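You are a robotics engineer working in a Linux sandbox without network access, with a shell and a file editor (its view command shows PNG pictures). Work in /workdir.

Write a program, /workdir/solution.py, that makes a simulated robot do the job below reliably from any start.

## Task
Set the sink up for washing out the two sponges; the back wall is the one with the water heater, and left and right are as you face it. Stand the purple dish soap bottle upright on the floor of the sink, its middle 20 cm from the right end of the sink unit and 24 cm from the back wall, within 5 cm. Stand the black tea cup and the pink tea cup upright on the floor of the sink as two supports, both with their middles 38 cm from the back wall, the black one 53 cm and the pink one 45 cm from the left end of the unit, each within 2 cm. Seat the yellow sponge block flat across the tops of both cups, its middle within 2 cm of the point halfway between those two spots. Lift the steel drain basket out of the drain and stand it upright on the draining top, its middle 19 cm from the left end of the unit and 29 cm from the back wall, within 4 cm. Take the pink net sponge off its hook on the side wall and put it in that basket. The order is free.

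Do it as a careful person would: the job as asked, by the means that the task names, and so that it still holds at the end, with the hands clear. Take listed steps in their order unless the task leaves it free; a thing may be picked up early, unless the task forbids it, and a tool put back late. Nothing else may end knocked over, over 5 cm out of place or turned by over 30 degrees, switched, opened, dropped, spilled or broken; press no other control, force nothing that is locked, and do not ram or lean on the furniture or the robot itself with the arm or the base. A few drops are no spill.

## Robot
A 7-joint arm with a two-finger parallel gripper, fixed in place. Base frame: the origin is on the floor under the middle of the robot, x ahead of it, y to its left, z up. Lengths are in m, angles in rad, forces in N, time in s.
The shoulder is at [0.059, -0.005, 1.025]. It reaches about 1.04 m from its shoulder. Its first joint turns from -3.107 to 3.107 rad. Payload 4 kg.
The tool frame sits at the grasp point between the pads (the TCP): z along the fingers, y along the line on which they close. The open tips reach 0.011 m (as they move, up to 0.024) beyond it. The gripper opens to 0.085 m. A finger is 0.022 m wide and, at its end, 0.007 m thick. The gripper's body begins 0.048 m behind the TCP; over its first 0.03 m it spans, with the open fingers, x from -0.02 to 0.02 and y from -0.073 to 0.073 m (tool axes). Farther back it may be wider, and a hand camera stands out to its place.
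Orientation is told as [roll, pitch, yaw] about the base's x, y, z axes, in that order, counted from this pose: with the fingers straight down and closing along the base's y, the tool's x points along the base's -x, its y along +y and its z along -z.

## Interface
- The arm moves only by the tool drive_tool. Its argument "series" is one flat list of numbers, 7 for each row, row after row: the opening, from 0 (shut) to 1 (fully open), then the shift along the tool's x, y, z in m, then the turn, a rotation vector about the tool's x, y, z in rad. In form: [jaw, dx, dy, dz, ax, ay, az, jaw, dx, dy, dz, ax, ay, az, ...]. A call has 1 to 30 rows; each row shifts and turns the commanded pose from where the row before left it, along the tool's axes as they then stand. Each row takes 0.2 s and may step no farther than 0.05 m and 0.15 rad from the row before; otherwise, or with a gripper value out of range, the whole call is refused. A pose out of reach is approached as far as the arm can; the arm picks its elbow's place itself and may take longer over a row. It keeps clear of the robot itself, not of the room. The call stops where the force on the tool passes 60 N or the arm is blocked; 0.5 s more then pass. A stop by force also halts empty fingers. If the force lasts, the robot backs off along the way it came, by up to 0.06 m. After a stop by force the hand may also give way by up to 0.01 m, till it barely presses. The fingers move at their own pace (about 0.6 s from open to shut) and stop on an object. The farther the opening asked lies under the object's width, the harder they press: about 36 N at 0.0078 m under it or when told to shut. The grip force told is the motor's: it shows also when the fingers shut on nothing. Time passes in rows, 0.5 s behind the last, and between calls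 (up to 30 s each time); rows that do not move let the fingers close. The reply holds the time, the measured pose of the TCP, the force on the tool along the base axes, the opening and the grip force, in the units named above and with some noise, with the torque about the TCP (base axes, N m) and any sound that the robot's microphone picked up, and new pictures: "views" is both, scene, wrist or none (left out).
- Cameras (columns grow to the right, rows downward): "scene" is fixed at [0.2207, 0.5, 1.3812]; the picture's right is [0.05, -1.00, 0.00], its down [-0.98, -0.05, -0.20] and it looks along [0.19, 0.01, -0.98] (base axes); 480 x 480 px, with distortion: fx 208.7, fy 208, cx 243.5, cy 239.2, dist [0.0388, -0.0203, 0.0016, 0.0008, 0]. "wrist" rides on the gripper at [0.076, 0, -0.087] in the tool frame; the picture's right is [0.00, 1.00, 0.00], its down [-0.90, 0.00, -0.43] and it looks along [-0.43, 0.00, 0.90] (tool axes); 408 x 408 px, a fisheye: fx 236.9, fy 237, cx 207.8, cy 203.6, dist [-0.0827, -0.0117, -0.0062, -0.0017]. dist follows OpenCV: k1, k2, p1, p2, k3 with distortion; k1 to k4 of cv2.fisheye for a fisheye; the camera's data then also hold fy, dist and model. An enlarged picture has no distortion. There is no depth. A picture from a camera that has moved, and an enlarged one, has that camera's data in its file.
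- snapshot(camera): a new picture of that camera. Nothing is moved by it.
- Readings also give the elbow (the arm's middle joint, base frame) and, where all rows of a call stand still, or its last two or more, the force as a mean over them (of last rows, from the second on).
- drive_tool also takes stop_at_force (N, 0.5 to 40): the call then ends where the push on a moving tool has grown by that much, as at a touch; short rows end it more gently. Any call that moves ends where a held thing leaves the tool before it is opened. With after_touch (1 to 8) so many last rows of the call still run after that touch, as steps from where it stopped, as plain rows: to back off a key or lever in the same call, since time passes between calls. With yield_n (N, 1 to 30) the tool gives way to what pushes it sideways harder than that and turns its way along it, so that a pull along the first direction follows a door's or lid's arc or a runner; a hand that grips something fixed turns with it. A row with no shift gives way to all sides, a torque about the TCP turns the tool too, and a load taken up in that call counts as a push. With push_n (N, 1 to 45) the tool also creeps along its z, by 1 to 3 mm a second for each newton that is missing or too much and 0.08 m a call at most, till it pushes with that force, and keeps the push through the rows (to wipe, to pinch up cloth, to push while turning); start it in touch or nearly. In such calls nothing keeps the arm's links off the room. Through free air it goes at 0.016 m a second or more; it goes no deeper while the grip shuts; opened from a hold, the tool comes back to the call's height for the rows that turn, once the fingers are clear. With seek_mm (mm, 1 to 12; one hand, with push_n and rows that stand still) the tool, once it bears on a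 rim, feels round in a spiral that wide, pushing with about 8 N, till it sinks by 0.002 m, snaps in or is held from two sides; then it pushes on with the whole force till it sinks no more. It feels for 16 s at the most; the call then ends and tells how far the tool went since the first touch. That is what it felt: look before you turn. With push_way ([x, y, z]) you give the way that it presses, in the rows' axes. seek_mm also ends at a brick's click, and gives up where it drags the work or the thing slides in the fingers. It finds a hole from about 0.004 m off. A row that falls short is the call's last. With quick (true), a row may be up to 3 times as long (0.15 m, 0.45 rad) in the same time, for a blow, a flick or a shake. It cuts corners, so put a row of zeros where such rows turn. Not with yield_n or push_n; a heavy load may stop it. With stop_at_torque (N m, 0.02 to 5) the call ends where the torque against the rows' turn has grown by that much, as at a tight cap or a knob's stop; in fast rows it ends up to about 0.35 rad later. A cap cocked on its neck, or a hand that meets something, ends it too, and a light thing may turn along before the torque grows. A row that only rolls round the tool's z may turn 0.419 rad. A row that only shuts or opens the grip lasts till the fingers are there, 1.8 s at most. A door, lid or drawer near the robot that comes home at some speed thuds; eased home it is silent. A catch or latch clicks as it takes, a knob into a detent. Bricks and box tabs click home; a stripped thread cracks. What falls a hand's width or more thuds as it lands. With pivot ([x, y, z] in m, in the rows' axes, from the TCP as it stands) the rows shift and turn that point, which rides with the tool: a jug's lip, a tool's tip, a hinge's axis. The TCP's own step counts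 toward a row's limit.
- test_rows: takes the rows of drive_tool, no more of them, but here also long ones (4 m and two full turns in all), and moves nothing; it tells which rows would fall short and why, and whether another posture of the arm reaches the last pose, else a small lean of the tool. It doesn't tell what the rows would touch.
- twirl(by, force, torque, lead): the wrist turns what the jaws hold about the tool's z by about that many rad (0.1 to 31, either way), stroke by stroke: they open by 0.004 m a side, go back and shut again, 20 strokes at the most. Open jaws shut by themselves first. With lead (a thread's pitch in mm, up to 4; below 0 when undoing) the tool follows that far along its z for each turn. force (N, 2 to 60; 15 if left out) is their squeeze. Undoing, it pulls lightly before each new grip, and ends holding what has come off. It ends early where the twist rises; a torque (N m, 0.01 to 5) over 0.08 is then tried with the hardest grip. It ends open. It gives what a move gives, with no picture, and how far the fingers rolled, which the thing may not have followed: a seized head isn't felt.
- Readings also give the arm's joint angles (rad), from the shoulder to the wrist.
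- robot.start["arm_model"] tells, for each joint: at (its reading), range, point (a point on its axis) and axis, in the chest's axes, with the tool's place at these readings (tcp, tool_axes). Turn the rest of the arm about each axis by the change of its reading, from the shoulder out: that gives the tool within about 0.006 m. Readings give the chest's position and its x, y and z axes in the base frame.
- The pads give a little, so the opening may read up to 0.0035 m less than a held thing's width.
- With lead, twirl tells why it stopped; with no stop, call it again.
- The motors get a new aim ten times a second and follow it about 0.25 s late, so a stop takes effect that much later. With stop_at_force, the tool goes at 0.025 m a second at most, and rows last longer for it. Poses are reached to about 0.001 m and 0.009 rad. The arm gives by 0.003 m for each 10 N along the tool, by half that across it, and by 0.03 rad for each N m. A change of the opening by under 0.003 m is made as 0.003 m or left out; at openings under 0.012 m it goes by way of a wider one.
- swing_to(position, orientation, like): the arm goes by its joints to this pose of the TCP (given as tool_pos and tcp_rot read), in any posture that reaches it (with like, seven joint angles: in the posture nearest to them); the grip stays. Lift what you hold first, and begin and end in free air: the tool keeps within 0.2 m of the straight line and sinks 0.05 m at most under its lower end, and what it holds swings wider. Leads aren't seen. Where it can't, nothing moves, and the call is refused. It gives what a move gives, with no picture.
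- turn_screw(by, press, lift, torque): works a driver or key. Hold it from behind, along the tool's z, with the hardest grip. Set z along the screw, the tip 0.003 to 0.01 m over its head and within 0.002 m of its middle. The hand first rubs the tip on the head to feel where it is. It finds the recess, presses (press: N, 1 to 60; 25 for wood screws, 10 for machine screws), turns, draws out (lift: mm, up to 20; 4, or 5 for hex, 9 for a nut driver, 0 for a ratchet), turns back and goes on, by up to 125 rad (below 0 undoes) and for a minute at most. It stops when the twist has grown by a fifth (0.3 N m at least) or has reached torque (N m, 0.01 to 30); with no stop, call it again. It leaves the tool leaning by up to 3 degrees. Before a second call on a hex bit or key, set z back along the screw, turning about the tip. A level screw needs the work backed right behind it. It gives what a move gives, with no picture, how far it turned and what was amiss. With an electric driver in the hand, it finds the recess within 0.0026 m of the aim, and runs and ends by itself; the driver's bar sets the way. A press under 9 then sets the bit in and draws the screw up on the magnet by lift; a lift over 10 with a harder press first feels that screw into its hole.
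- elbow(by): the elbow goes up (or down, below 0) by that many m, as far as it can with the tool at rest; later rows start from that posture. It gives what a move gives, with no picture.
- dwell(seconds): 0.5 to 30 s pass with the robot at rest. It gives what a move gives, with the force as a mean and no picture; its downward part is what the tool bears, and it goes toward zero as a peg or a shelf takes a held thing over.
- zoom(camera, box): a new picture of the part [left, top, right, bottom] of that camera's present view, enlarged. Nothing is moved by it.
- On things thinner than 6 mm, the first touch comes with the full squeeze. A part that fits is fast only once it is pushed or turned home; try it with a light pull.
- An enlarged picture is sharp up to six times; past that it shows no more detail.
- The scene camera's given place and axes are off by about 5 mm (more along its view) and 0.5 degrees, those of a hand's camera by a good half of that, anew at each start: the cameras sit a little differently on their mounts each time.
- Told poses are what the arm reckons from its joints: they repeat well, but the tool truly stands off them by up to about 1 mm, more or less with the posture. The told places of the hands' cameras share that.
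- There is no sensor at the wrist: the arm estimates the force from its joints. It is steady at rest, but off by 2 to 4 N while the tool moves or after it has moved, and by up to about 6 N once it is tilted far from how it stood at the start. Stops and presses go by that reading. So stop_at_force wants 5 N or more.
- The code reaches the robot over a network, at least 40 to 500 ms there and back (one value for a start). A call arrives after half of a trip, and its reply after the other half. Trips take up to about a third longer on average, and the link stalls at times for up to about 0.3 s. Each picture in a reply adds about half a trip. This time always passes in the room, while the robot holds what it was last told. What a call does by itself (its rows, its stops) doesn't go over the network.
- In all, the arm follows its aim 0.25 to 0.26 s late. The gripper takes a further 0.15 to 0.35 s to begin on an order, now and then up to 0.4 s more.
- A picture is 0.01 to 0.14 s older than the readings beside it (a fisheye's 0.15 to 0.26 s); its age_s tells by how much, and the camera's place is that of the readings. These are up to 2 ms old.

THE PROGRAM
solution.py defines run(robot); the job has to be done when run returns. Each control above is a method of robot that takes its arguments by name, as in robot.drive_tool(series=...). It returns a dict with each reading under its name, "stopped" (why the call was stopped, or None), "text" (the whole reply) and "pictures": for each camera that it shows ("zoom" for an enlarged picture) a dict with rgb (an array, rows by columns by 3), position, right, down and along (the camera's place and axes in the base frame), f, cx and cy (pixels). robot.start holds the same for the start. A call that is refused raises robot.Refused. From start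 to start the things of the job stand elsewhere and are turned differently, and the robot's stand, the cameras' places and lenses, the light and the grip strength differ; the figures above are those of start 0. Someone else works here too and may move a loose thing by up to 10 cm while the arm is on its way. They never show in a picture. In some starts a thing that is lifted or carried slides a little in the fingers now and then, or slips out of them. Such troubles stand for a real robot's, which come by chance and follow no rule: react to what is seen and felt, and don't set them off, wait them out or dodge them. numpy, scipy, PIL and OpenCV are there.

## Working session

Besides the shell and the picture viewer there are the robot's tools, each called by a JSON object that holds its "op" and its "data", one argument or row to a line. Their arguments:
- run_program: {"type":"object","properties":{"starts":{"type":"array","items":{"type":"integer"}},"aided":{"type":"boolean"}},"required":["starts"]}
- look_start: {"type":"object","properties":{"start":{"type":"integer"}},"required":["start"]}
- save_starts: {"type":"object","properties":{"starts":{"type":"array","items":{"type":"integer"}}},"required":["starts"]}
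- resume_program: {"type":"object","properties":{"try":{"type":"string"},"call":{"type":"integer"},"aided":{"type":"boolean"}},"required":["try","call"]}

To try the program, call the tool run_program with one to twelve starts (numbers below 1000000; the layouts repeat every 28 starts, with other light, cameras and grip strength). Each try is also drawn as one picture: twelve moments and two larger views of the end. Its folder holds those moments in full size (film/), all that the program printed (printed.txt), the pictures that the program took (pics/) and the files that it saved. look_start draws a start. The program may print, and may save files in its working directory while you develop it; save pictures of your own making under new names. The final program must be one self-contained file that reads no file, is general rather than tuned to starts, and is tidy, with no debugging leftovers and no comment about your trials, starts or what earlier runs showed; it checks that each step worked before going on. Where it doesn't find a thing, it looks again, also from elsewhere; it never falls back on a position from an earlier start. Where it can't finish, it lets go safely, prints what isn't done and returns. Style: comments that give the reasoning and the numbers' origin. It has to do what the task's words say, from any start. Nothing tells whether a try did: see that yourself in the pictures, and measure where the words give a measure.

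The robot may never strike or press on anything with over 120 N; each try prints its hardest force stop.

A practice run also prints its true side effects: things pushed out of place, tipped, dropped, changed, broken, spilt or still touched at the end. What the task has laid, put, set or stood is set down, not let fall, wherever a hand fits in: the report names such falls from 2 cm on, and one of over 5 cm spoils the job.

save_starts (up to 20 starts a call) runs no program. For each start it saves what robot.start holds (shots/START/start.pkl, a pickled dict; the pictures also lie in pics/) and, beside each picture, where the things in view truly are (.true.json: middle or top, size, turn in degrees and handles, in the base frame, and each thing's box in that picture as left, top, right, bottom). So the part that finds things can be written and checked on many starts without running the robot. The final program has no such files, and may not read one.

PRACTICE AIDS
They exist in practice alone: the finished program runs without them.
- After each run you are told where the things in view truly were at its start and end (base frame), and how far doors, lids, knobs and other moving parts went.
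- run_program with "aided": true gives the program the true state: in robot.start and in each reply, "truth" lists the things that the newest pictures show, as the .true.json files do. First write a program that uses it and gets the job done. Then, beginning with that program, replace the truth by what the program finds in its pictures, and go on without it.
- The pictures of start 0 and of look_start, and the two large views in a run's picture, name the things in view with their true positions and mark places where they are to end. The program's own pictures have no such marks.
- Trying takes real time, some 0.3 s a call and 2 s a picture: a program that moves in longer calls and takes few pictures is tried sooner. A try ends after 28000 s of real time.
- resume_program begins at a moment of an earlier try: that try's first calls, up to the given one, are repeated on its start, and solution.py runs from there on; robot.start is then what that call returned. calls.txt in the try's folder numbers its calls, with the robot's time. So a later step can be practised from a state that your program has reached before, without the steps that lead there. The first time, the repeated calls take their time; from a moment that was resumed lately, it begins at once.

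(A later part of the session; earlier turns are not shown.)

```bash
cd /workdir && cat src/d_arm.py
```

```text
# ------------------------------------------------------------------------------------------------
# The room, the hand, and ways of the one through the other
# ------------------------------------------------------------------------------------------------
FITTINGS = [            # fixed things as rods: one end, the other end, radius
    ((-0.027, 0.079, 0.91), (-0.033, 0.090, 0.99), 0.027),      # the heater's outlet and its lever
    ((-0.033, 0.090, 0.99), (-0.124, 0.121, 1.00), 0.022),      # its hose
    ((-0.124, 0.121, 1.00), (-0.240, 0.180, 0.97), 0.022),
    ((0.040, 0.220, 0.93), (0.135, 0.140, 0.91), 0.018),        # the cold tap's spout
]
LID = np.array([-0.564, 0.182]), 0.069, 0.826   # the drain's lid: its middle, radius and top
FULL_GAP = 0.085
UPPER_ARM, FOREARM, HAND_LENGTH = 0.42, 0.314, 0.31     # between the joints of the arm's model
MARGIN = 0.04           # kept on the way: a held thing may slide down by some 3 cm unnoticed


def room_distance(points):
    """The signed distance of points from the unit, the walls and all that is fixed to them."""
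    x, y, z = np.moveaxis(points, -1, 0)
    # The bowl's wall draws in by 1.5 cm at half depth, and a chamfer stands for its fillet.
    wall, floor = inside_bowl(points) - 0.015 * np.clip((TOP_Z - z) / 0.08, 0, 1), z - FLOOR_Z
    distances = [
        past_corner(wall, z - TOP_Z), past_corner((wall + floor - 0.03) / np.sqrt(2), z - TOP_Z),
        past_corner(DRAIN_RADIUS - norm(points[..., :2] - DRAIN), floor),
        past_corner(norm(points[..., :2] - LID[0]) - LID[1], z - LID[2]),
        x - (LEFT_END - 0.008), RIGHT_END + 0.002 - x, 0.255 - y,       # walls and back ledge
        past_corner(0.19 - y, 0.85 - z),                                # taps, cocks and pipes
        past_corner(past_corner(0.145 - y, 1.0 - z), np.abs(x + 0.25) - 0.15),      # heater
        past_corner(past_corner(0.03 - y, 1.3 - z), x + 0.41)]                      # cloths
    for a, b, radius in FITTINGS:
        offset, along = points - a, np.subtract(b, a)
        share = np.clip(offset @ along / (along @ along), 0, 1)
        distances.append(norm(offset - share[..., None] * along) - radius)
    return np.min(distances, 0)


def hand_balls(gap):
    """Balls (x, y, z, radius; tool frame) that cover the fingers, the camera and the wrist."""
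    y, tip = gap / 2, 0.024 - 0.013 * (gap / FULL_GAP) ** 2     # the tips advance as they close
    side = [(-0.006, y + 0.004, tip - 0.005, 0.005), (0.006, y + 0.004, tip - 0.005, 0.005),
            (0, y + 0.006, tip - 0.022, 0.010), (0, y + 0.012, tip - 0.043, 0.014),
            (0, 0.035 + 0.44 * y, -0.063, 0.020), (0, 0.043, -0.09, 0.021),
            (0, 0.018, -0.07, 0.022), (0.056, 0.026, -0.158, 0.026)]
    middle = [(0.076, 0, -0.092, 0.023), (0.05, 0, -0.112, 0.02), (0.06, 0, -0.158, 0.026),
              (0, 0, -0.115, 0.042), (-0.045, 0, -0.125, 0.02)]
    wrist = [(0, 0, z, 0.047) for z in (-0.16, -0.21, -0.26, -0.31)]
    return np.array(side + [(a, -b, c, r) for a, b, c, r in side] + middle + wrist)


def clearances(poses, balls, things):
    """For each pose and each of the balls that ride with it: the gap to the room and the things."""
    points = placed(poses, balls[:, :3])
    return np.min([room_distance(points), *(t.distance(points) for t in things)], 0) - balls[:, 3]


def hand_pose(position, side=0.0, pitch=0.0, roll=0.0):
    """The hand with its camera on that side (a bearing); with no pitch or roll it points down.

    Pitch leans the wrist back from the camera's side, so that the camera comes to lie on top.
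    """
    lean = np.multiply.outer(roll, X) - np.multiply.outer(pitch, Y)
    return shift(position) @ turn(UP, side) @ turn(lean) @ np.diag([1.0, -1, -1, 1])


def backed(pose, distance):
    """The hand's pose drawn back along its fingers."""
    return pose @ shift(np.multiply.outer(distance, -UP))


def hand_numbers(pose):
    """The arguments of hand_pose for a pose: x, y, z, side, pitch, roll.

    The side is counted from -90 to 270, so that no way leads the camera past the robot's own
    bearing, where the last joint ends.
    """
    up = pose[..., 2, :3] * [1, -1, -1]
    angle = np.degrees(np.arccos(np.clip(up[..., 2], -1, 1)))
    pitch, roll = (up[..., i] * angle / (norm(up[..., :2]) + 1e-12) for i in (0, 1))
    side = bearing((pose @ inv(hand_pose(np.zeros(3), 0.0, pitch, roll)))[..., :3, 0])
    angles = np.stack([wrapped(side - 90) + 90, pitch, roll], -1)
    return np.concatenate([pose[..., :3, 3], angles], -1)


def from_numbers(numbers):
    return hand_pose(numbers[..., :3], *np.moveaxis(numbers[..., 3:], -1, 0))


HOME = hand_pose([-0.15, -0.17, 1.08], 180.0)           # free air in front of the unit's middle
STRAIGHT = hand_pose([-0.15, -0.10, 1.0], 90.0, 42.0)   # the same, with the wrist nearly straight


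class Arm:
    """The robot, driven in the unit's frame."""

    def __init__(self, robot):
        self.robot, self.reply = robot, robot.start
        self.frame = np.eye(4)                      # the unit's pose in the base frame
        self.opening = min(self.gap, FULL_GAP)      # what the fingers were last asked for
        self.trail = [self.hand]                    # the poses that the hand last travelled through

    @property
    def gap(self):
        return self.reply["finger_gap"]

    @property
    def hand(self):
        pose = shift(self.reply["tool_pos"])
        pose[:3, :3] = Rotation.from_euler("xyz", self.reply["tcp_rot"]).as_matrix() * [-1, 1, -1]
        return inv(self.frame) @ pose

    @property
    def shoulder(self):
        point = np.add(self.robot.start["arm_model"]["point"][1], self.reply["chest position"])
        return placed(inv(self.frame), point[None])[0]

    def holding(self):
        """The motor's force shows also when the fingers shut on nothing, so the gap counts too."""
        return self.reply["grasp_force"] > 1 and self.gap > 0.0015

    def look(self):
        """A picture of the hand camera, taken once the hand is at rest."""
        return View(self.robot.snapshot(camera="wrist")["pictures"]["wrist"], self.frame, self.gap)

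    def awkwardness(self, poses):
        """0 for poses that the arm takes with ease, elbow up; about 1 where it no longer can."""
        fingers = poses[..., :3, 2]
        reach = poses[..., :3, 3] - HAND_LENGTH * fingers - self.shoulder
        span, level, out = norm(reach), norm(reach[..., :2]), bearing(reach)
        corner = (span ** 2 + FOREARM ** 2 - UPPER_ARM ** 2) / (2 * span * FOREARM)
        slope = np.arctan2(reach[..., 2], level) - np.arccos(np.clip(corner, -1, 1))
        ahead, aside = ((fingers * heading(out + a)).sum(-1) for a in (0, 90))
        along = ahead * np.cos(slope) + fingers[..., 2] * np.sin(slope)
        under = ahead * np.sin(slope) - fingers[..., 2] * np.cos(slope)
        excesses = [(span - 0.68) / 0.045, (0.30 - span) / 0.05,    # elbow straight, or folded
                    (0.18 - level) / 0.12,                          # wrist over the shoulder
                    (0.35 - under - np.abs(aside)) / 0.4,           # wrist straight or bent up
                    (-0.2 - along) / 0.2,                           # wrist folded
                    (np.abs(hand_numbers(poses)[..., 3] - out) - 130) / 35]     # last joint's ends
        return (np.maximum(excesses, 0) ** 2).sum(0)

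    def follow(self, poses, **options):
        """Drives a row to each of the poses. Gives why it was stopped, or None."""
        for first in range(0, len(poses), 30):
            chain = np.concatenate([[self.hand], poses[first:first + 30]])
            steps = inv(chain[:-1]) @ chain[1:]
            rows = np.column_stack([np.full(len(steps), self.opening / FULL_GAP), steps[:, :3, 3],
                                    np.radians(turn_of(steps))])
            self.reply = self.robot.drive_tool(series=rows.ravel().tolist(), **options)
            if self.reply["stopped"]:
                break
        return self.reply["stopped"]

    def line(self, target, step=0.01, **options):
        """Moves straight to the pose at an even pace, step m in a row."""
        start = self.hand
        way, spin = target[:3, 3] - start[:3, 3], turn_of(inv(start) @ target)
        count = int(max(norm(way) / step, norm(spin) / 3)) + 1
        shares = np.arange(1, count + 1) / count
        return self.follow(shift(np.outer(shares, way)) @ start @ turn(spin, shares), **options)

    def set_fingers(self, opening):
        """Five rows cover the gripper's delay and its whole stroke."""
        self.opening = opening
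        self.follow(np.array([self.hand] * 5))

    def swing_home(self):
        """Goes to HOME by the joints, into the plain posture: elbow up, forearm not twisted."""
        pose = self.frame @ HOME
        out = np.radians(bearing(pose[:3, 3]))
        like = [out, 0.2, 0.0, 1.55, 0.0, 1.4, np.radians(wrapped(bearing(pose[:3, 0]))) - out]
        angles = Rotation.from_matrix(pose[:3, :3] * [-1, 1, -1]).as_euler("xyz")
        self.reply = self.robot.swing_to(position=pose[:3, 3].tolist(), orientation=angles.tolist(),
                                         like=[float(a) for a in like])

    def raise_elbow(self):
        """Over many rows the elbow sinks to one side, where it would come near a wall."""
        elbow = placed(inv(self.frame), np.array([self.reply["elbow"]]))[0]
        out = bearing(backed(self.hand, HAND_LENGTH)[:3, 3] - self.shoulder)
        if abs((elbow - self.shoulder) @ heading(out + 90)) > 0.09:
            self.reply = self.robot.elbow(by=0.3)

    def twisted(self):
        """Whether the wrist is bent the other way or rolled far: its joints would soon end."""
        roll, bend = self.reply["joint angles"][4:6]
        return bend < -0.1 or abs(roll) > 2.6

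    def plan(self, target, balls, things):
        """A short way to the pose that keeps MARGIN where it can, as a list of hand_numbers.

        The way is a chain of points that pull on each other like a rubber band, while all that
        is too near pushes them off. So a held thing skims low over whatever is in its way.
        """
        scale = np.array([1, 1, 1, 0.002, 0.004, 0.004])    # m that a degree counts for
        start, end, home = hand_numbers(np.array([self.hand, target, HOME])) * scale
        length = norm(end - start) + 0.05
        count = int(np.clip(length / 0.025, 6, 32))

        def pressure(points):
            poses = from_numbers(points / scale)
            near = np.maximum(MARGIN - clearances(poses, balls, things), 0)
            return (1000 * (near ** 2).sum(-1) + 10 * self.awkwardness(poses)) * length / count

        def energy(inner):
            inner = inner.reshape(-1, 6)
            links = np.diff([start, *inner, end], axis=0)
            pressures = pressure(inner + 1e-5 * np.eye(7, 6, -1)[:, None])
            slope = (pressures[1:] - pressures[0]).T / 1e-5
            slope -= 2 * np.diff(links, axis=0) * count / length
            return (links ** 2).sum() * count / length + pressures[0].sum(), slope.ravel()

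        shares = np.arange(1, count)[:, None] / count
        straight, bulge = start + shares * (end - start), 4 * shares * (1 - shares)
        ends = clearances(np.array([self.hand, target]), balls, things).min()
        ways = []
        for detour in (0.1 * np.eye(6)[2], home - (start + end) / 2, np.zeros(6)):
            found = optimize.minimize(energy, (straight + bulge * detour).ravel(), jac=True,
                                      method="L-BFGS-B", options={"maxiter": 60, "ftol": 1e-4})
            way = np.array([start, *found.x.reshape(-1, 6), end]) / scale
            dense = from_numbers(between(way, np.linspace(0, count, 4 * count)))
            if clearances(dense, balls, things).min() > min(0.015, ends - 0.003):
                ways.append((found.fun, way))
                if found.fun < 2 * length:
                    break
        if not ways:
            raise Trouble("found no free way")
        return min(ways, key=lambda w: w[0])[1]

    def travel(self, target, balls, things, pace=1.0):
        """Goes to the pose round all that is in the way. Gives why it was stopped, or None."""
        way = self.plan(target, balls, things)
        links = np.diff(way, axis=0)
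        # 2.8 cm or 5 degrees in a mean row: the fastest row is then still within the limits.
        rows = np.r_[0, np.cumsum(np.maximum(norm(links[:, :3]) / 0.028, norm(links[:, 3:]) / 5))]
        if norm(self.trail[-1] - self.hand).max() > 0.015:
            self.trail = [self.hand]
        done = 0
        while done < rows[-1]:
            # Calls are short enough to catch the elbow, which sinks fast if the wrist is straight.
            self.raise_elbow()
            most = (7 if abs(self.reply["joint angles"][5]) < 0.7 else 15) * pace
            stretch = (rows[-1] - done) / np.ceil((rows[-1] - done) / most)
            shares = np.linspace(0, 1, int(stretch / pace) + 4)[1:]
            eased = done + stretch * shares ** 2 * (3 - 2 * shares)
            poses = from_numbers(between(way, np.interp(eased, rows, np.arange(len(way)))))
            self.trail = [*self.trail[-15:], *poses]
            stopped, done = self.follow(poses), done + stretch + 1e-9
            if stopped:
                return stopped
            if norm(self.hand[:3, 3] - poses[-1, :3, 3]) > 0.008:
                self.retreat()
                return "the arm fell short"
        self.raise_elbow()
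        return None

    def retreat(self):
        """An elbow that has come up against the robot's body can only be raised some way back."""
        reached = norm(self.trail - self.hand).sum(-1).argmin()
        self.follow(np.array(self.trail[reached::-1][:15]))
        self.reply = self.robot.elbow(by=0.3)


def between(rows, indices):
    """The rows of an array at indices that need not be whole."""
    return np.column_stack([np.interp(indices, np.arange(len(rows)), c) for c in rows.T])
```

```bash
cd /workdir && cat src/c_things.py
```

```text
# ------------------------------------------------------------------------------------------------
# The loose things
# ------------------------------------------------------------------------------------------------
PALM = 0.030    # a thing that reaches farther behind the TCP meets the links, and the tips curl in


def rings(sections):
    """Points round a shape given as rounded rectangles: z, half in x, half in y, corner radius."""
    arc = heading(np.arange(16) * 22.5 + 11.25)
    return np.vstack([arc * corner + np.sign(arc) * [a - corner, b - corner, 0] + z * UP
                      for z, a, b, corner in sections])


def hoop(poses, radius, z):
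    """Points on a circle round each pose's axis, and the circle's direction at them."""
    out = heading(np.arange(0, 360, 10))
    along = np.cross(UP, out) @ np.swapaxes(poses[..., :3, :3], -1, -2)
    return placed(poses, out * radius + z * UP), along


def tilt_of(pose):
    return np.degrees(np.arccos(np.clip(pose[..., 2, 2], -1, 1)))


def peaks(values, grid, count):
    """The grid's points where the values have their highest local maxima."""
    tops = (values == ndimage.maximum_filter(values, 7)) & (values > 0.1)
    return grid[tops][np.argsort(-values[tops])[:count]]


# The ways in which a fit may shift (m) and turn (degrees) a thing, as its first steps.
ON_GROUND = np.array([[0.004, 0, 0, 0, 0, 0], [0, 0.004, 0, 0, 0, 0], [0, 0, 0, 0, 0, 8]])
ON_WALL = np.array([[0, 0.004, 0, 0, 0, 0], [0, 0, 0.004, 0, 0, 0]])


class Thing:
    """A loose thing. Its own frame has z along its axis, from the middle of its foot."""

    sections = ()                   # its shape as for rings(), measured in hand-camera pictures
    colour, spot = None, None       # the spot is where its foot is to end
    opening, squeeze = 0.085, 0.0   # the fingers' gap to go round it, and that asked for to hold it
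    soft = False
    supports = ()                   # the things that it is to end on or in
    stances = [turn(X, 0)]          # the ways in which it can stand or lie
    yaws = np.arange(0, 180, 30)    # the turns on the ground that a search tries
    alike = np.array([0, 180])      # the turns about its axis that leave it as it is
    goal_yaws = np.arange(0, 360, 15)

    def __init__(self, name):
        self.name, self.pose, self.lost = name, None, True
        self.points = rings(self.sections)
        self.height, *self.half, self.corner = np.max(self.sections, 0)

    @property
    def middle(self):
        return self.middle_of(self.pose)

    def middle_of(self, poses):
        return poses[..., :3, 3] + poses[..., :3, 2] * self.height / 2

    def distance(self, points):
        local = (points - self.middle) @ self.pose[:3, :3]
        return past_corner(outside(local, self.half, self.corner),
                           np.abs(local[..., 2]) - self.height / 2)

    def at_spot(self, within):
        return norm(self.pose[:3, 3] - self.spot) < within and tilt_of(self.pose) < 10

    def goals(self):
        return shift(self.spot) @ turn(UP, self.goal_yaws)

    def lies(self):
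        return tilt_of(self.pose) > 45

    def rests(self):
        """Its poses on level ground, with its middle over the origin."""
        poses = np.array(self.stances) @ shift(-UP * self.height / 2)
        return shift(-placed(poses, self.points)[..., 2].min(1)[:, None] * UP) @ poses

    def nearest_rest(self, pose):
        rests = (self.rests()[:, None] @ turn(UP, self.alike)).reshape(-1, 4, 4)
        return rests[np.argmax(np.round(rests[:, 2, :3] @ pose[2, :3], 6))]

    def at_rest(self, pose, level=None):
        """The pose that it settles in when it is let go in this one."""
        rest, middle = self.nearest_rest(pose), self.middle_of(pose)
        if level is None:
            bottom = placed(pose, self.points)[:, 2].min()
            levels = [DRAIN_SEAT_Z, *(z for z, _ in self.grounds(middle))]
            level = min(levels, key=lambda z: abs(z - bottom))
        return shift([*middle[:2], level]) @ turn(UP, bearing((pose @ inv(rest))[:3, 0])) @ rest

    def way_off(self):
        """The shifts that free it, if lifting it straight up does not."""
        return []

    def moves_left(self, poses):
        """How many more moves it will need from each of these poses: two if it lies there."""
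        away = norm(poses[..., :3, 3] - self.spot) > 0.07
        return np.where(tilt_of(poses) > 45, 2, away)

    # ---- Finding it ---------------------------------------------------------------------------
    def cover(self, view):
        """The outlines between which it hides what is behind it."""
        return [view.outline(placed(self.pose, self.points), [0.003])[0][0]]

    def tone(self, view, pose):
        """An image of what sets it off from the steel."""
        return view.colours[self.colour]

    def cues(self, view, poses):
        """Its colour has to be just inside its outline and not just outside."""
        rims, _ = view.outline(placed(poses, self.points), [-0.009, -0.002, 0.009, 0.002])
        return [view.contrast(self.tone(view, poses[0]), rims[:, :2], rims[:, 2:])]

    def score(self, view, poses):
        """The mean of its cues over the points seen, lowered where only a few of them are seen."""
        value, seen = np.mean([[part.reshape(len(poses), -1).mean(1) for part in cue]
                               for cue in self.cues(view, poses)], 0)
        return value / (seen + 0.15)

    def promise(self, view, grid, stance):
        """How likely each point of a level grid is to be its middle."""
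        return cv2.GaussianBlur(view.sample(self.tone(view, stance) * view.clear, grid), (0, 0), 6)

    def grounds(self, points):
        """The levels that it may rest on, each with those of the points where it would fit."""
        r, inside = min(self.half), inside_bowl(points)
        fits = (norm(points[..., :2] - DRAIN) > DRAIN_RADIUS + r) & (points[..., 0] < RIGHT_END - r)
        return [(TOP_Z, fits & (inside < 0)), (FLOOR_Z, fits & (inside > r))]

    def guesses(self, view):
        """Groups of poses that are worth a closer look, each with the ways of its fit."""
        grid = plane_grid([(LEFT_END + RIGHT_END) / 2, 0, 0], [0.48, 0.24], 0.003)
        if self.pose is None:
            rests = self.rests()[:1]
        else:       # only a thing that was seen and then lost may have fallen over
            rests = self.rests() if self.lost else [self.nearest_rest(self.pose)]
        for rest in rests:
            yaws, reach = (self.yaws, 1) if tilt_of(rest) < 45 else (np.arange(0, 180, 15), 3)
            for level, there in self.grounds(grid):
                feet = grid + UP * level
                promise = self.promise(view, feet + self.middle_of(rest), rest)
                for foot in peaks(promise * there, feet, 4):
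                    spots = self.near(shift(foot), 2 * ON_GROUND, reach)
                    yield (spots[:, None] @ turn(UP, yaws) @ rest).reshape(-1, 4, 4), ON_GROUND

    def near(self, pose, ways, reach):
        """Poses round this one, up to so many first steps of the first two ways from it."""
        steps = plane_grid(np.zeros(3), reach, 1)[..., :2].reshape(-1, 2)
        return shift(steps @ ways[:2, :3]) @ pose

    def fit(self, view, guesses, ways):
        """The pose near the best of the guesses that the view bears out best, and its score."""
        start = guesses[self.score(view, guesses).argmax()]
        middle = shift(self.middle_of(start))

        def moved(amounts):
            twists = amounts @ ways
            return shift(twists[..., :3]) @ middle @ turn(twists[..., 3:]) @ inv(middle) @ start

        amounts, score = climb(lambda rows: self.score(view, moved(rows)), np.ones(len(ways)), 3)
        return moved(amounts), score

    def sightings(self, view):
        """The fits of all guesses, the one round its last known pose first."""
        groups = list(self.guesses(view))
        if self.pose is not None:
            groups.insert(0, (self.near(self.pose, ON_GROUND, 3), ON_GROUND))
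        fits = [self.fit(view, *group) for group in groups]
        for pose in [pose for pose, _ in fits if tilt_of(pose) > 45]:
            middle = shift(self.middle_of(pose))    # what lies may as well lie the other way round
            other_way = middle @ turn(UP, 180) @ inv(middle) @ pose
            fits.append(self.fit(view, self.near(other_way, ON_GROUND, 3), ON_GROUND))
        return [(pose, score) for pose, score in fits if self.possible(pose)]

    def possible(self, pose):
        """A fit may have slid off the draining top, or out over the dark hole of the drain."""
        middle, level = self.middle_of(pose), placed(pose, self.points)[:, 2].min()
        if abs(level - TOP_Z) < 0.003:
            return inside_bowl(middle) < 0.005 and middle[1] > FRONT_EDGE
        return abs(level - FLOOR_Z) > 0.003 or norm(middle[:2] - DRAIN) > DRAIN_RADIUS

    def find(self, view):
        """Its pose if the view shows it, else None.

        A thing scores 0.5 to 0.85 in plain view, and reflections and the like reach 0.44, and more
        in the plainer shape of a thing that lies. Less is enough where it was last. Unless it is
        lost it is within the 10 cm that it may be moved.
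        """
        best, least = None, 0.47
        for pose, score in self.sightings(view):
            way = np.inf if self.pose is None else norm((pose - self.pose)[:3, 3])
            expected = way < 0.025 or pose[2, 3] < FLOOR_Z - 0.05      # the latter is in the drain
            score += 0.14 if expected else -0.11 * (tilt_of(pose) > 45)
            if score > least and (self.lost or way < 0.13):
                best, least = pose, score
        if best is None or self.lost:
            return best
        # Of the poses that look alike, the one nearest to the last keeps a chosen grip valid.
        alike = best @ turn(UP, self.alike)
        return alike[np.argmax(alike[:, :3, 0] @ self.pose[:3, 0])]

    def imprint(self, view, grid):
        """Its looks on a grid, and where they are seen. Shadows leave its colour as it is."""
        return view.sample(view.colours[self.colour], grid) - 0.5, view.sample(view.clear, grid)


def lying_grips(heights, side, short, width):
    """Grips for a thing that has fallen over: across its axis, leaning to either end or aside."""
    pitches = (55, 70, 85, 100, -55, -75, -90, -110)
    for height, pitch, aside in itertools.product(heights, pitches, (0, -20, 20)):
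        yield backed(hand_pose(UP * height, side + aside, pitch), short), width, abs(aside) / 40


def deep_grip(top, half_length, side, pitch, short):
    """The hand, stopping short of a thing's axis, as low as the near edge of its top allows."""
    a = np.radians(abs(pitch))
    depth = (PALM + short - half_length * np.sin(a)) / np.cos(a)
    return backed(hand_pose(UP * (top - depth), side, pitch), short)


class Bottle(Thing):
    sections = [(0, 0.020, 0.011, 0.004), (0.008, 0.028, 0.019, 0.011),
                (0.143, 0.028, 0.019, 0.011), (0.152, 0.020, 0.011, 0.004),
                (0.189, 0.006, 0.006, 0.006)]
    colour, spot = "purple", BOTTLE_SPOT
    stances = [turn(X, 0), turn(X, 90), turn(Y, 90)]

    def cues(self, view, poses):
        """As for the others, but for the body alone and where the white cap does not hide it."""
        body = self.points[self.points[:, 2] < 0.16]
        rims, _ = view.outline(placed(poses, body), [-0.006, -0.002, 0.006, 0.002])
        value, seen = view.contrast(view.colours[self.colour], rims[:, :2], rims[:, 2:])
        sight = rims[:, :2] - view.position
        cap = placed(poses, UP[None] * 0.165)[:, None] - view.position
        free = norm(np.cross(sight, cap)) > 0.018 * norm(sight)
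        return [(value * free, seen * (0.3 + 0.7 * free))]

    def grips(self):
        """By the body rather than the cap, which leaves it room to slide."""
        for side, (length, width) in zip((0, 90, 180, 270), 2 * [self.half, self.half[::-1]]):
            if self.lies():
                yield from lying_grips((0.115, 0.07), side, 0.012, 2 * width)
                continue
            for pitch, reluctance in ((40, 0), (55, 0.1)):
                yield deep_grip(0.155, length, side, pitch, 0.012), 2 * width, reluctance

    def done(self):
        return self.at_spot(0.03)


class Round(Thing):
    """A thing without a colour of its own, found by its rim."""

    def promise(self, view, grid, stance):
        rims = grid + UP * self.height / 2
        return outline_votes(edges_on_grid(view, rims)[0], circle(self.corner - 0.002), 0.003)

    def imprint(self, view, grid):
        edges, seen = edges_on_grid(view, grid)
        return edges, seen * (norm(grid - grid.mean((0, 1))) < self.corner + 0.005)


class Cup(Round):
    sections = [(z, r, r, r) for z, r in ((0, 0.023), (0.012, 0.029), (0.078, 0.0325))]
    stances = [turn(X, 0), turn(X, 87)]
    yaws, alike = np.zeros(1), np.arange(360)

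    def __init__(self, name, spot, pink):
        super().__init__(name)
        self.spot, self.pink = spot, pink

    def tone(self, view, pose):
        """That of its outside, which is all that shows of a cup that lies."""
        return view.red / 0.08 if self.pink else (np.median(view.light) - view.light) / 0.25

    def promise(self, view, grid, stance):
        if tilt_of(stance) < 45:
            return super().promise(view, grid, stance)
        tone = view.sample(self.tone(view, stance) * view.clear, grid)
        return cv2.GaussianBlur(tone, (0, 0), 6) - cv2.GaussianBlur(tone, (0, 0), 15)

    def cues(self, view, poses):
        """Inside, both cups are a warmer grey than the steel and grow darker with depth. The pink
        one's rim is lighter and redder than that, the black one's darker."""
        rims, way = view.outline(placed(poses, self.points), [0, -0.003, 0.003])
        outline = view.trace(rims[:, 0], way)
        if tilt_of(poses[0]) > 45:
            return [outline, view.contrast(self.tone(view, poses[0]), rims[:, 1], rims[:, 2])]
        deep, inner, rim, around = (hoop(poses, radius, self.height)[0]
                                    for radius in (0.02, 0.0255, 0.0305, 0.039))
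        light, red = view.light / 0.15, view.red / 0.04
        cues = [outline, view.trace(*hoop(poses, self.corner, self.height)),
                view.contrast(light, inner, deep)]
        if self.pink:
            return [*cues, view.contrast(light, rim, inner), *2 * [view.contrast(red, rim, inner)]]
        return [*cues, view.contrast(red, inner, around), *2 * [view.contrast(light, inner, rim)]]

    def sightings(self, view):
        """The cups have one shape, so a fit counts only if the other's colours suit it worse."""
        twin = Cup("twin", None, not self.pink)
        return [(pose, score) for pose, score in super().sightings(view)
                if score > twin.score(view, pose[None])[0]]

    def grips(self):
        """At a pitch of 25 the camera looks straight into the cup."""
        if self.lies():
            for side in bearing(self.pose[2]) + np.array([0, 180]):
                yield from lying_grips([0.057], side, 0.008, 0.063)
            return
        for side in range(0, 360, 15):
            for pitch, reluctance in ((25, 0), (10, 0.3), (40, 0.2)):
                yield deep_grip(self.height, self.corner, side, pitch, 0.004), 0.063, reluctance

    def done(self):
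        return self.at_spot(0.009)


class Basket(Round):
    """Its x runs along the bail, a wire that spans the basket just over the rim."""

    sections = [(0, 0.048, 0.048, 0.048), (0.07, 0.06, 0.06, 0.06), (0.076, 0.046, 0.002, 0.002)]
    spot, opening = BASKET_SPOT, 0.03
    yaws = np.arange(0, 180, 6)
    goal_yaws = np.array([60, 75, 240, 255])    # so the hand with the net has room over the bowl

    def cues(self, view, poses):
        """The wire is brighter than what is on either side of it."""
        wire = np.outer(np.linspace(-0.042, 0.042, 24), X) + UP * (self.height - 0.001)
        on, *beside = (placed(poses, wire + aside * Y) for aside in (0, -0.005, 0.005))
        return [view.trace(*hoop(poses, 0.06, 0.07)),
                *(view.contrast(view.light / 0.5, on, side) for side in beside)]

    def cover(self, view):
        return [*super().cover(view), hoop(self.pose, 0.058, 0.07)[0]]

    def guesses(self, view):
        yield from super().guesses(view)
        slack = plane_grid([*DRAIN, DRAIN_SEAT_Z], 0.006, 0.003).reshape(-1, 1, 3)
        yield (shift(slack) @ turn(UP, self.yaws)).reshape(-1, 4, 4), ON_GROUND

    def grips(self):
        """The hand rolls about the wire to keep off the heater's outlet above the drain."""
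        for side in (0, 180):
            for roll in (-21, 0, 21):
                yield backed(hand_pose(UP * self.height, side, 0.0, roll), 0.006), 0.0036, 0

    def done(self):
        return self.at_spot(0.025)


class Net(Thing):
    """The net sponge, a pillow. Its x is its thickness and its z points to the ring."""

    sections = [(0, 0.003, 0.023, 0.003), (0.015, 0.010, 0.029, 0.010),
                (0.04, 0.017, 0.034, 0.012), (0.092, 0.017, 0.034, 0.012),
                (0.106, 0.015, 0.023, 0.012), (0.12, 0.004, 0.005, 0.004)]
    colour, spot, squeeze, soft = "pink", BASKET_SPOT, 0.038, True
    stances = [turn(Y, 90), turn(Y, 0)]

    def __init__(self, name, basket):
        super().__init__(name)
        self.supports = [basket]

    def tone(self, view, pose):
        """Where it lies, its reflection beside it is as pink as itself, but a third as bright."""
        pink = super().tone(view, pose)
        lights = view.light[pink * view.clear > 0.9]
        if tilt_of(pose) < 45 or not lights.size:
            return pink
        return pink * ramp(view.light - np.percentile(lights, 90), -0.9, -0.55)

    def guesses(self, view):
        """On its hook it hangs flat before the right wall, its middle 2.3 cm from the unit's end.
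        A level view tells its height there; the steep ones from close by then tell the rest."""
        yield from super().guesses(view)
        wall = plane_grid([0, TOP_Z + 0.4, RIGHT_END - 0.023], 0.3, 0.003)[..., [2, 0, 1]]
        for middle in peaks(self.promise(view, wall, np.eye(4)), wall, 2):
            sight = middle - view.position
            if self.lost and sight[0] > 0.85 * norm(sight):
                yield self.near(shift(middle - UP * self.height / 2), ON_WALL, 4), ON_WALL

    def possible(self, pose):
        """It stays upright only on its hook or in the basket."""
        if tilt_of(pose) > 45:
            return super().possible(pose)
        foot, basket = pose[:3, 3], self.supports[0]
        return foot[2] > TOP_Z + 0.14 or (basket.pose is not None and basket.distance(foot) < 0.005)

    def hangs(self):
        return self.middle[2] > TOP_Z + 0.2

    def way_off(self):
        """Up till the ring is slack, then out and up along the hook's rising end."""
        steps = [(0, 0.006), (0.008, 0.008), (0.018, 0.014), (0.05, 0.014)]
        return [[-out, 0, up] for out, up in steps] if self.hangs() else []

    def grips(self):
        """Above what will be inside the basket, and pitched so that the camera misses the hook."""
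        for side in (0, 180):
            if self.lies():
                yield from lying_grips((0.086, 0.06), side, 0.012, 0.04)
            else:
                yield backed(hand_pose(UP * 0.088, side, 60.0), 0.007), 0.04, 0

    def goals(self):
        """Upright in either half of the basket, beside the bail."""
        halves = turn(UP, np.array([90, 270]))[:, None] @ shift([0.026, 0, 0.006])
        return (self.supports[0].pose @ halves @ turn(UP, np.array([0, 180]))).reshape(-1, 4, 4)

    def done(self):
        if self.supports[0].lost:
            return False
        offset = self.middle - self.supports[0].pose[:3, 3]
        return norm(offset[:2]) < 0.045 and 0 < offset[2] < 0.078


class Block(Thing):
    sections = [(0, 0.049, 0.030, 0.004), (0.03, 0.049, 0.030, 0.004)]
    colour, squeeze, soft = "yellow", 0.044, True
    goal_yaws = np.array([0, 180])

    def __init__(self, name, cups):
        super().__init__(name)
        self.supports = cups
        self.spot = (BLACK_SPOT + PINK_SPOT) / 2 + UP * cups[0].height

    def grounds(self, points):
        on_cups = norm((points - self.spot)[..., :2]) < 0.05
        return [*super().grounds(points), (self.spot[2], on_cups)]

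    def grips(self):
        """Across its width, with the tips just clear of what it lies on."""
        for side in (0, 180):
            for pitch, reluctance in ((0, 0), (20, 0.1), (-20, 0.3), (40, 0.5)):
                yield hand_pose(UP * 0.025, side, pitch), 0.044, reluctance

    def done(self):
        return self.at_spot(0.011) and abs(self.pose[1, 0]) < 0.25


class Hold:
    """A thing in the fingers. Its looks right after the grip tell later how far it has slid."""

    def __init__(self, thing, hand, view):
        self.thing, self.pose = thing, inv(hand) @ thing.pose       # in the tool frame
        self.remember(hand, view)

    def remember(self, hand, view):
        """The camera sees little more than its top, which is some 2 cm over the TCP at the most."""
        thing, pose = self.thing, hand @ self.pose
        level = min(placed(pose, thing.points)[:, 2].max(), hand[2, 3] + 0.022)
        grid = plane_grid([*thing.middle_of(pose)[:2], level], 0.06, 0.0008)
        self.grid, self.imprint = placed(inv(hand), grid), thing.imprint(view, grid)
        self.first_pose, self.first_up = self.pose, hand[2, :3]

    @property
    def slide(self):
        return norm(self.pose[:3, 3] - self.first_pose[:3, 3])

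    def update(self, hand, view):
        """Finds the slide, down or along the pads, that makes it look most as it did."""
        if self.first_up @ hand[2, :3] < 0.6:       # it was turned on end and has a new top
            self.remember(hand, view)
        ways, (first, first_seen) = np.array([-UP, np.cross(hand[:3, 1], UP)]), self.imprint

        def likeness(slide):
            now, seen = self.thing.imprint(view, placed(hand, self.grid) + slide @ ways)
            a, b = (image.ravel() * (seen * first_seen).ravel() for image in (first, now))
            return np.vdot(a, b).real / (norm(a) * norm(b) + 1e-9) - (slide[0] < 0)

        start = max(np.outer(np.arange(0, 0.05, 0.002), [1, 0]), key=likeness)
        change, _ = climb(lambda rows: np.array([likeness(start + row) for row in rows]),
                          [0.002, 0.001], halvings=1)
        self.pose = shift((start + change) @ ways @ hand[:3, :3]) @ self.first_pose
```

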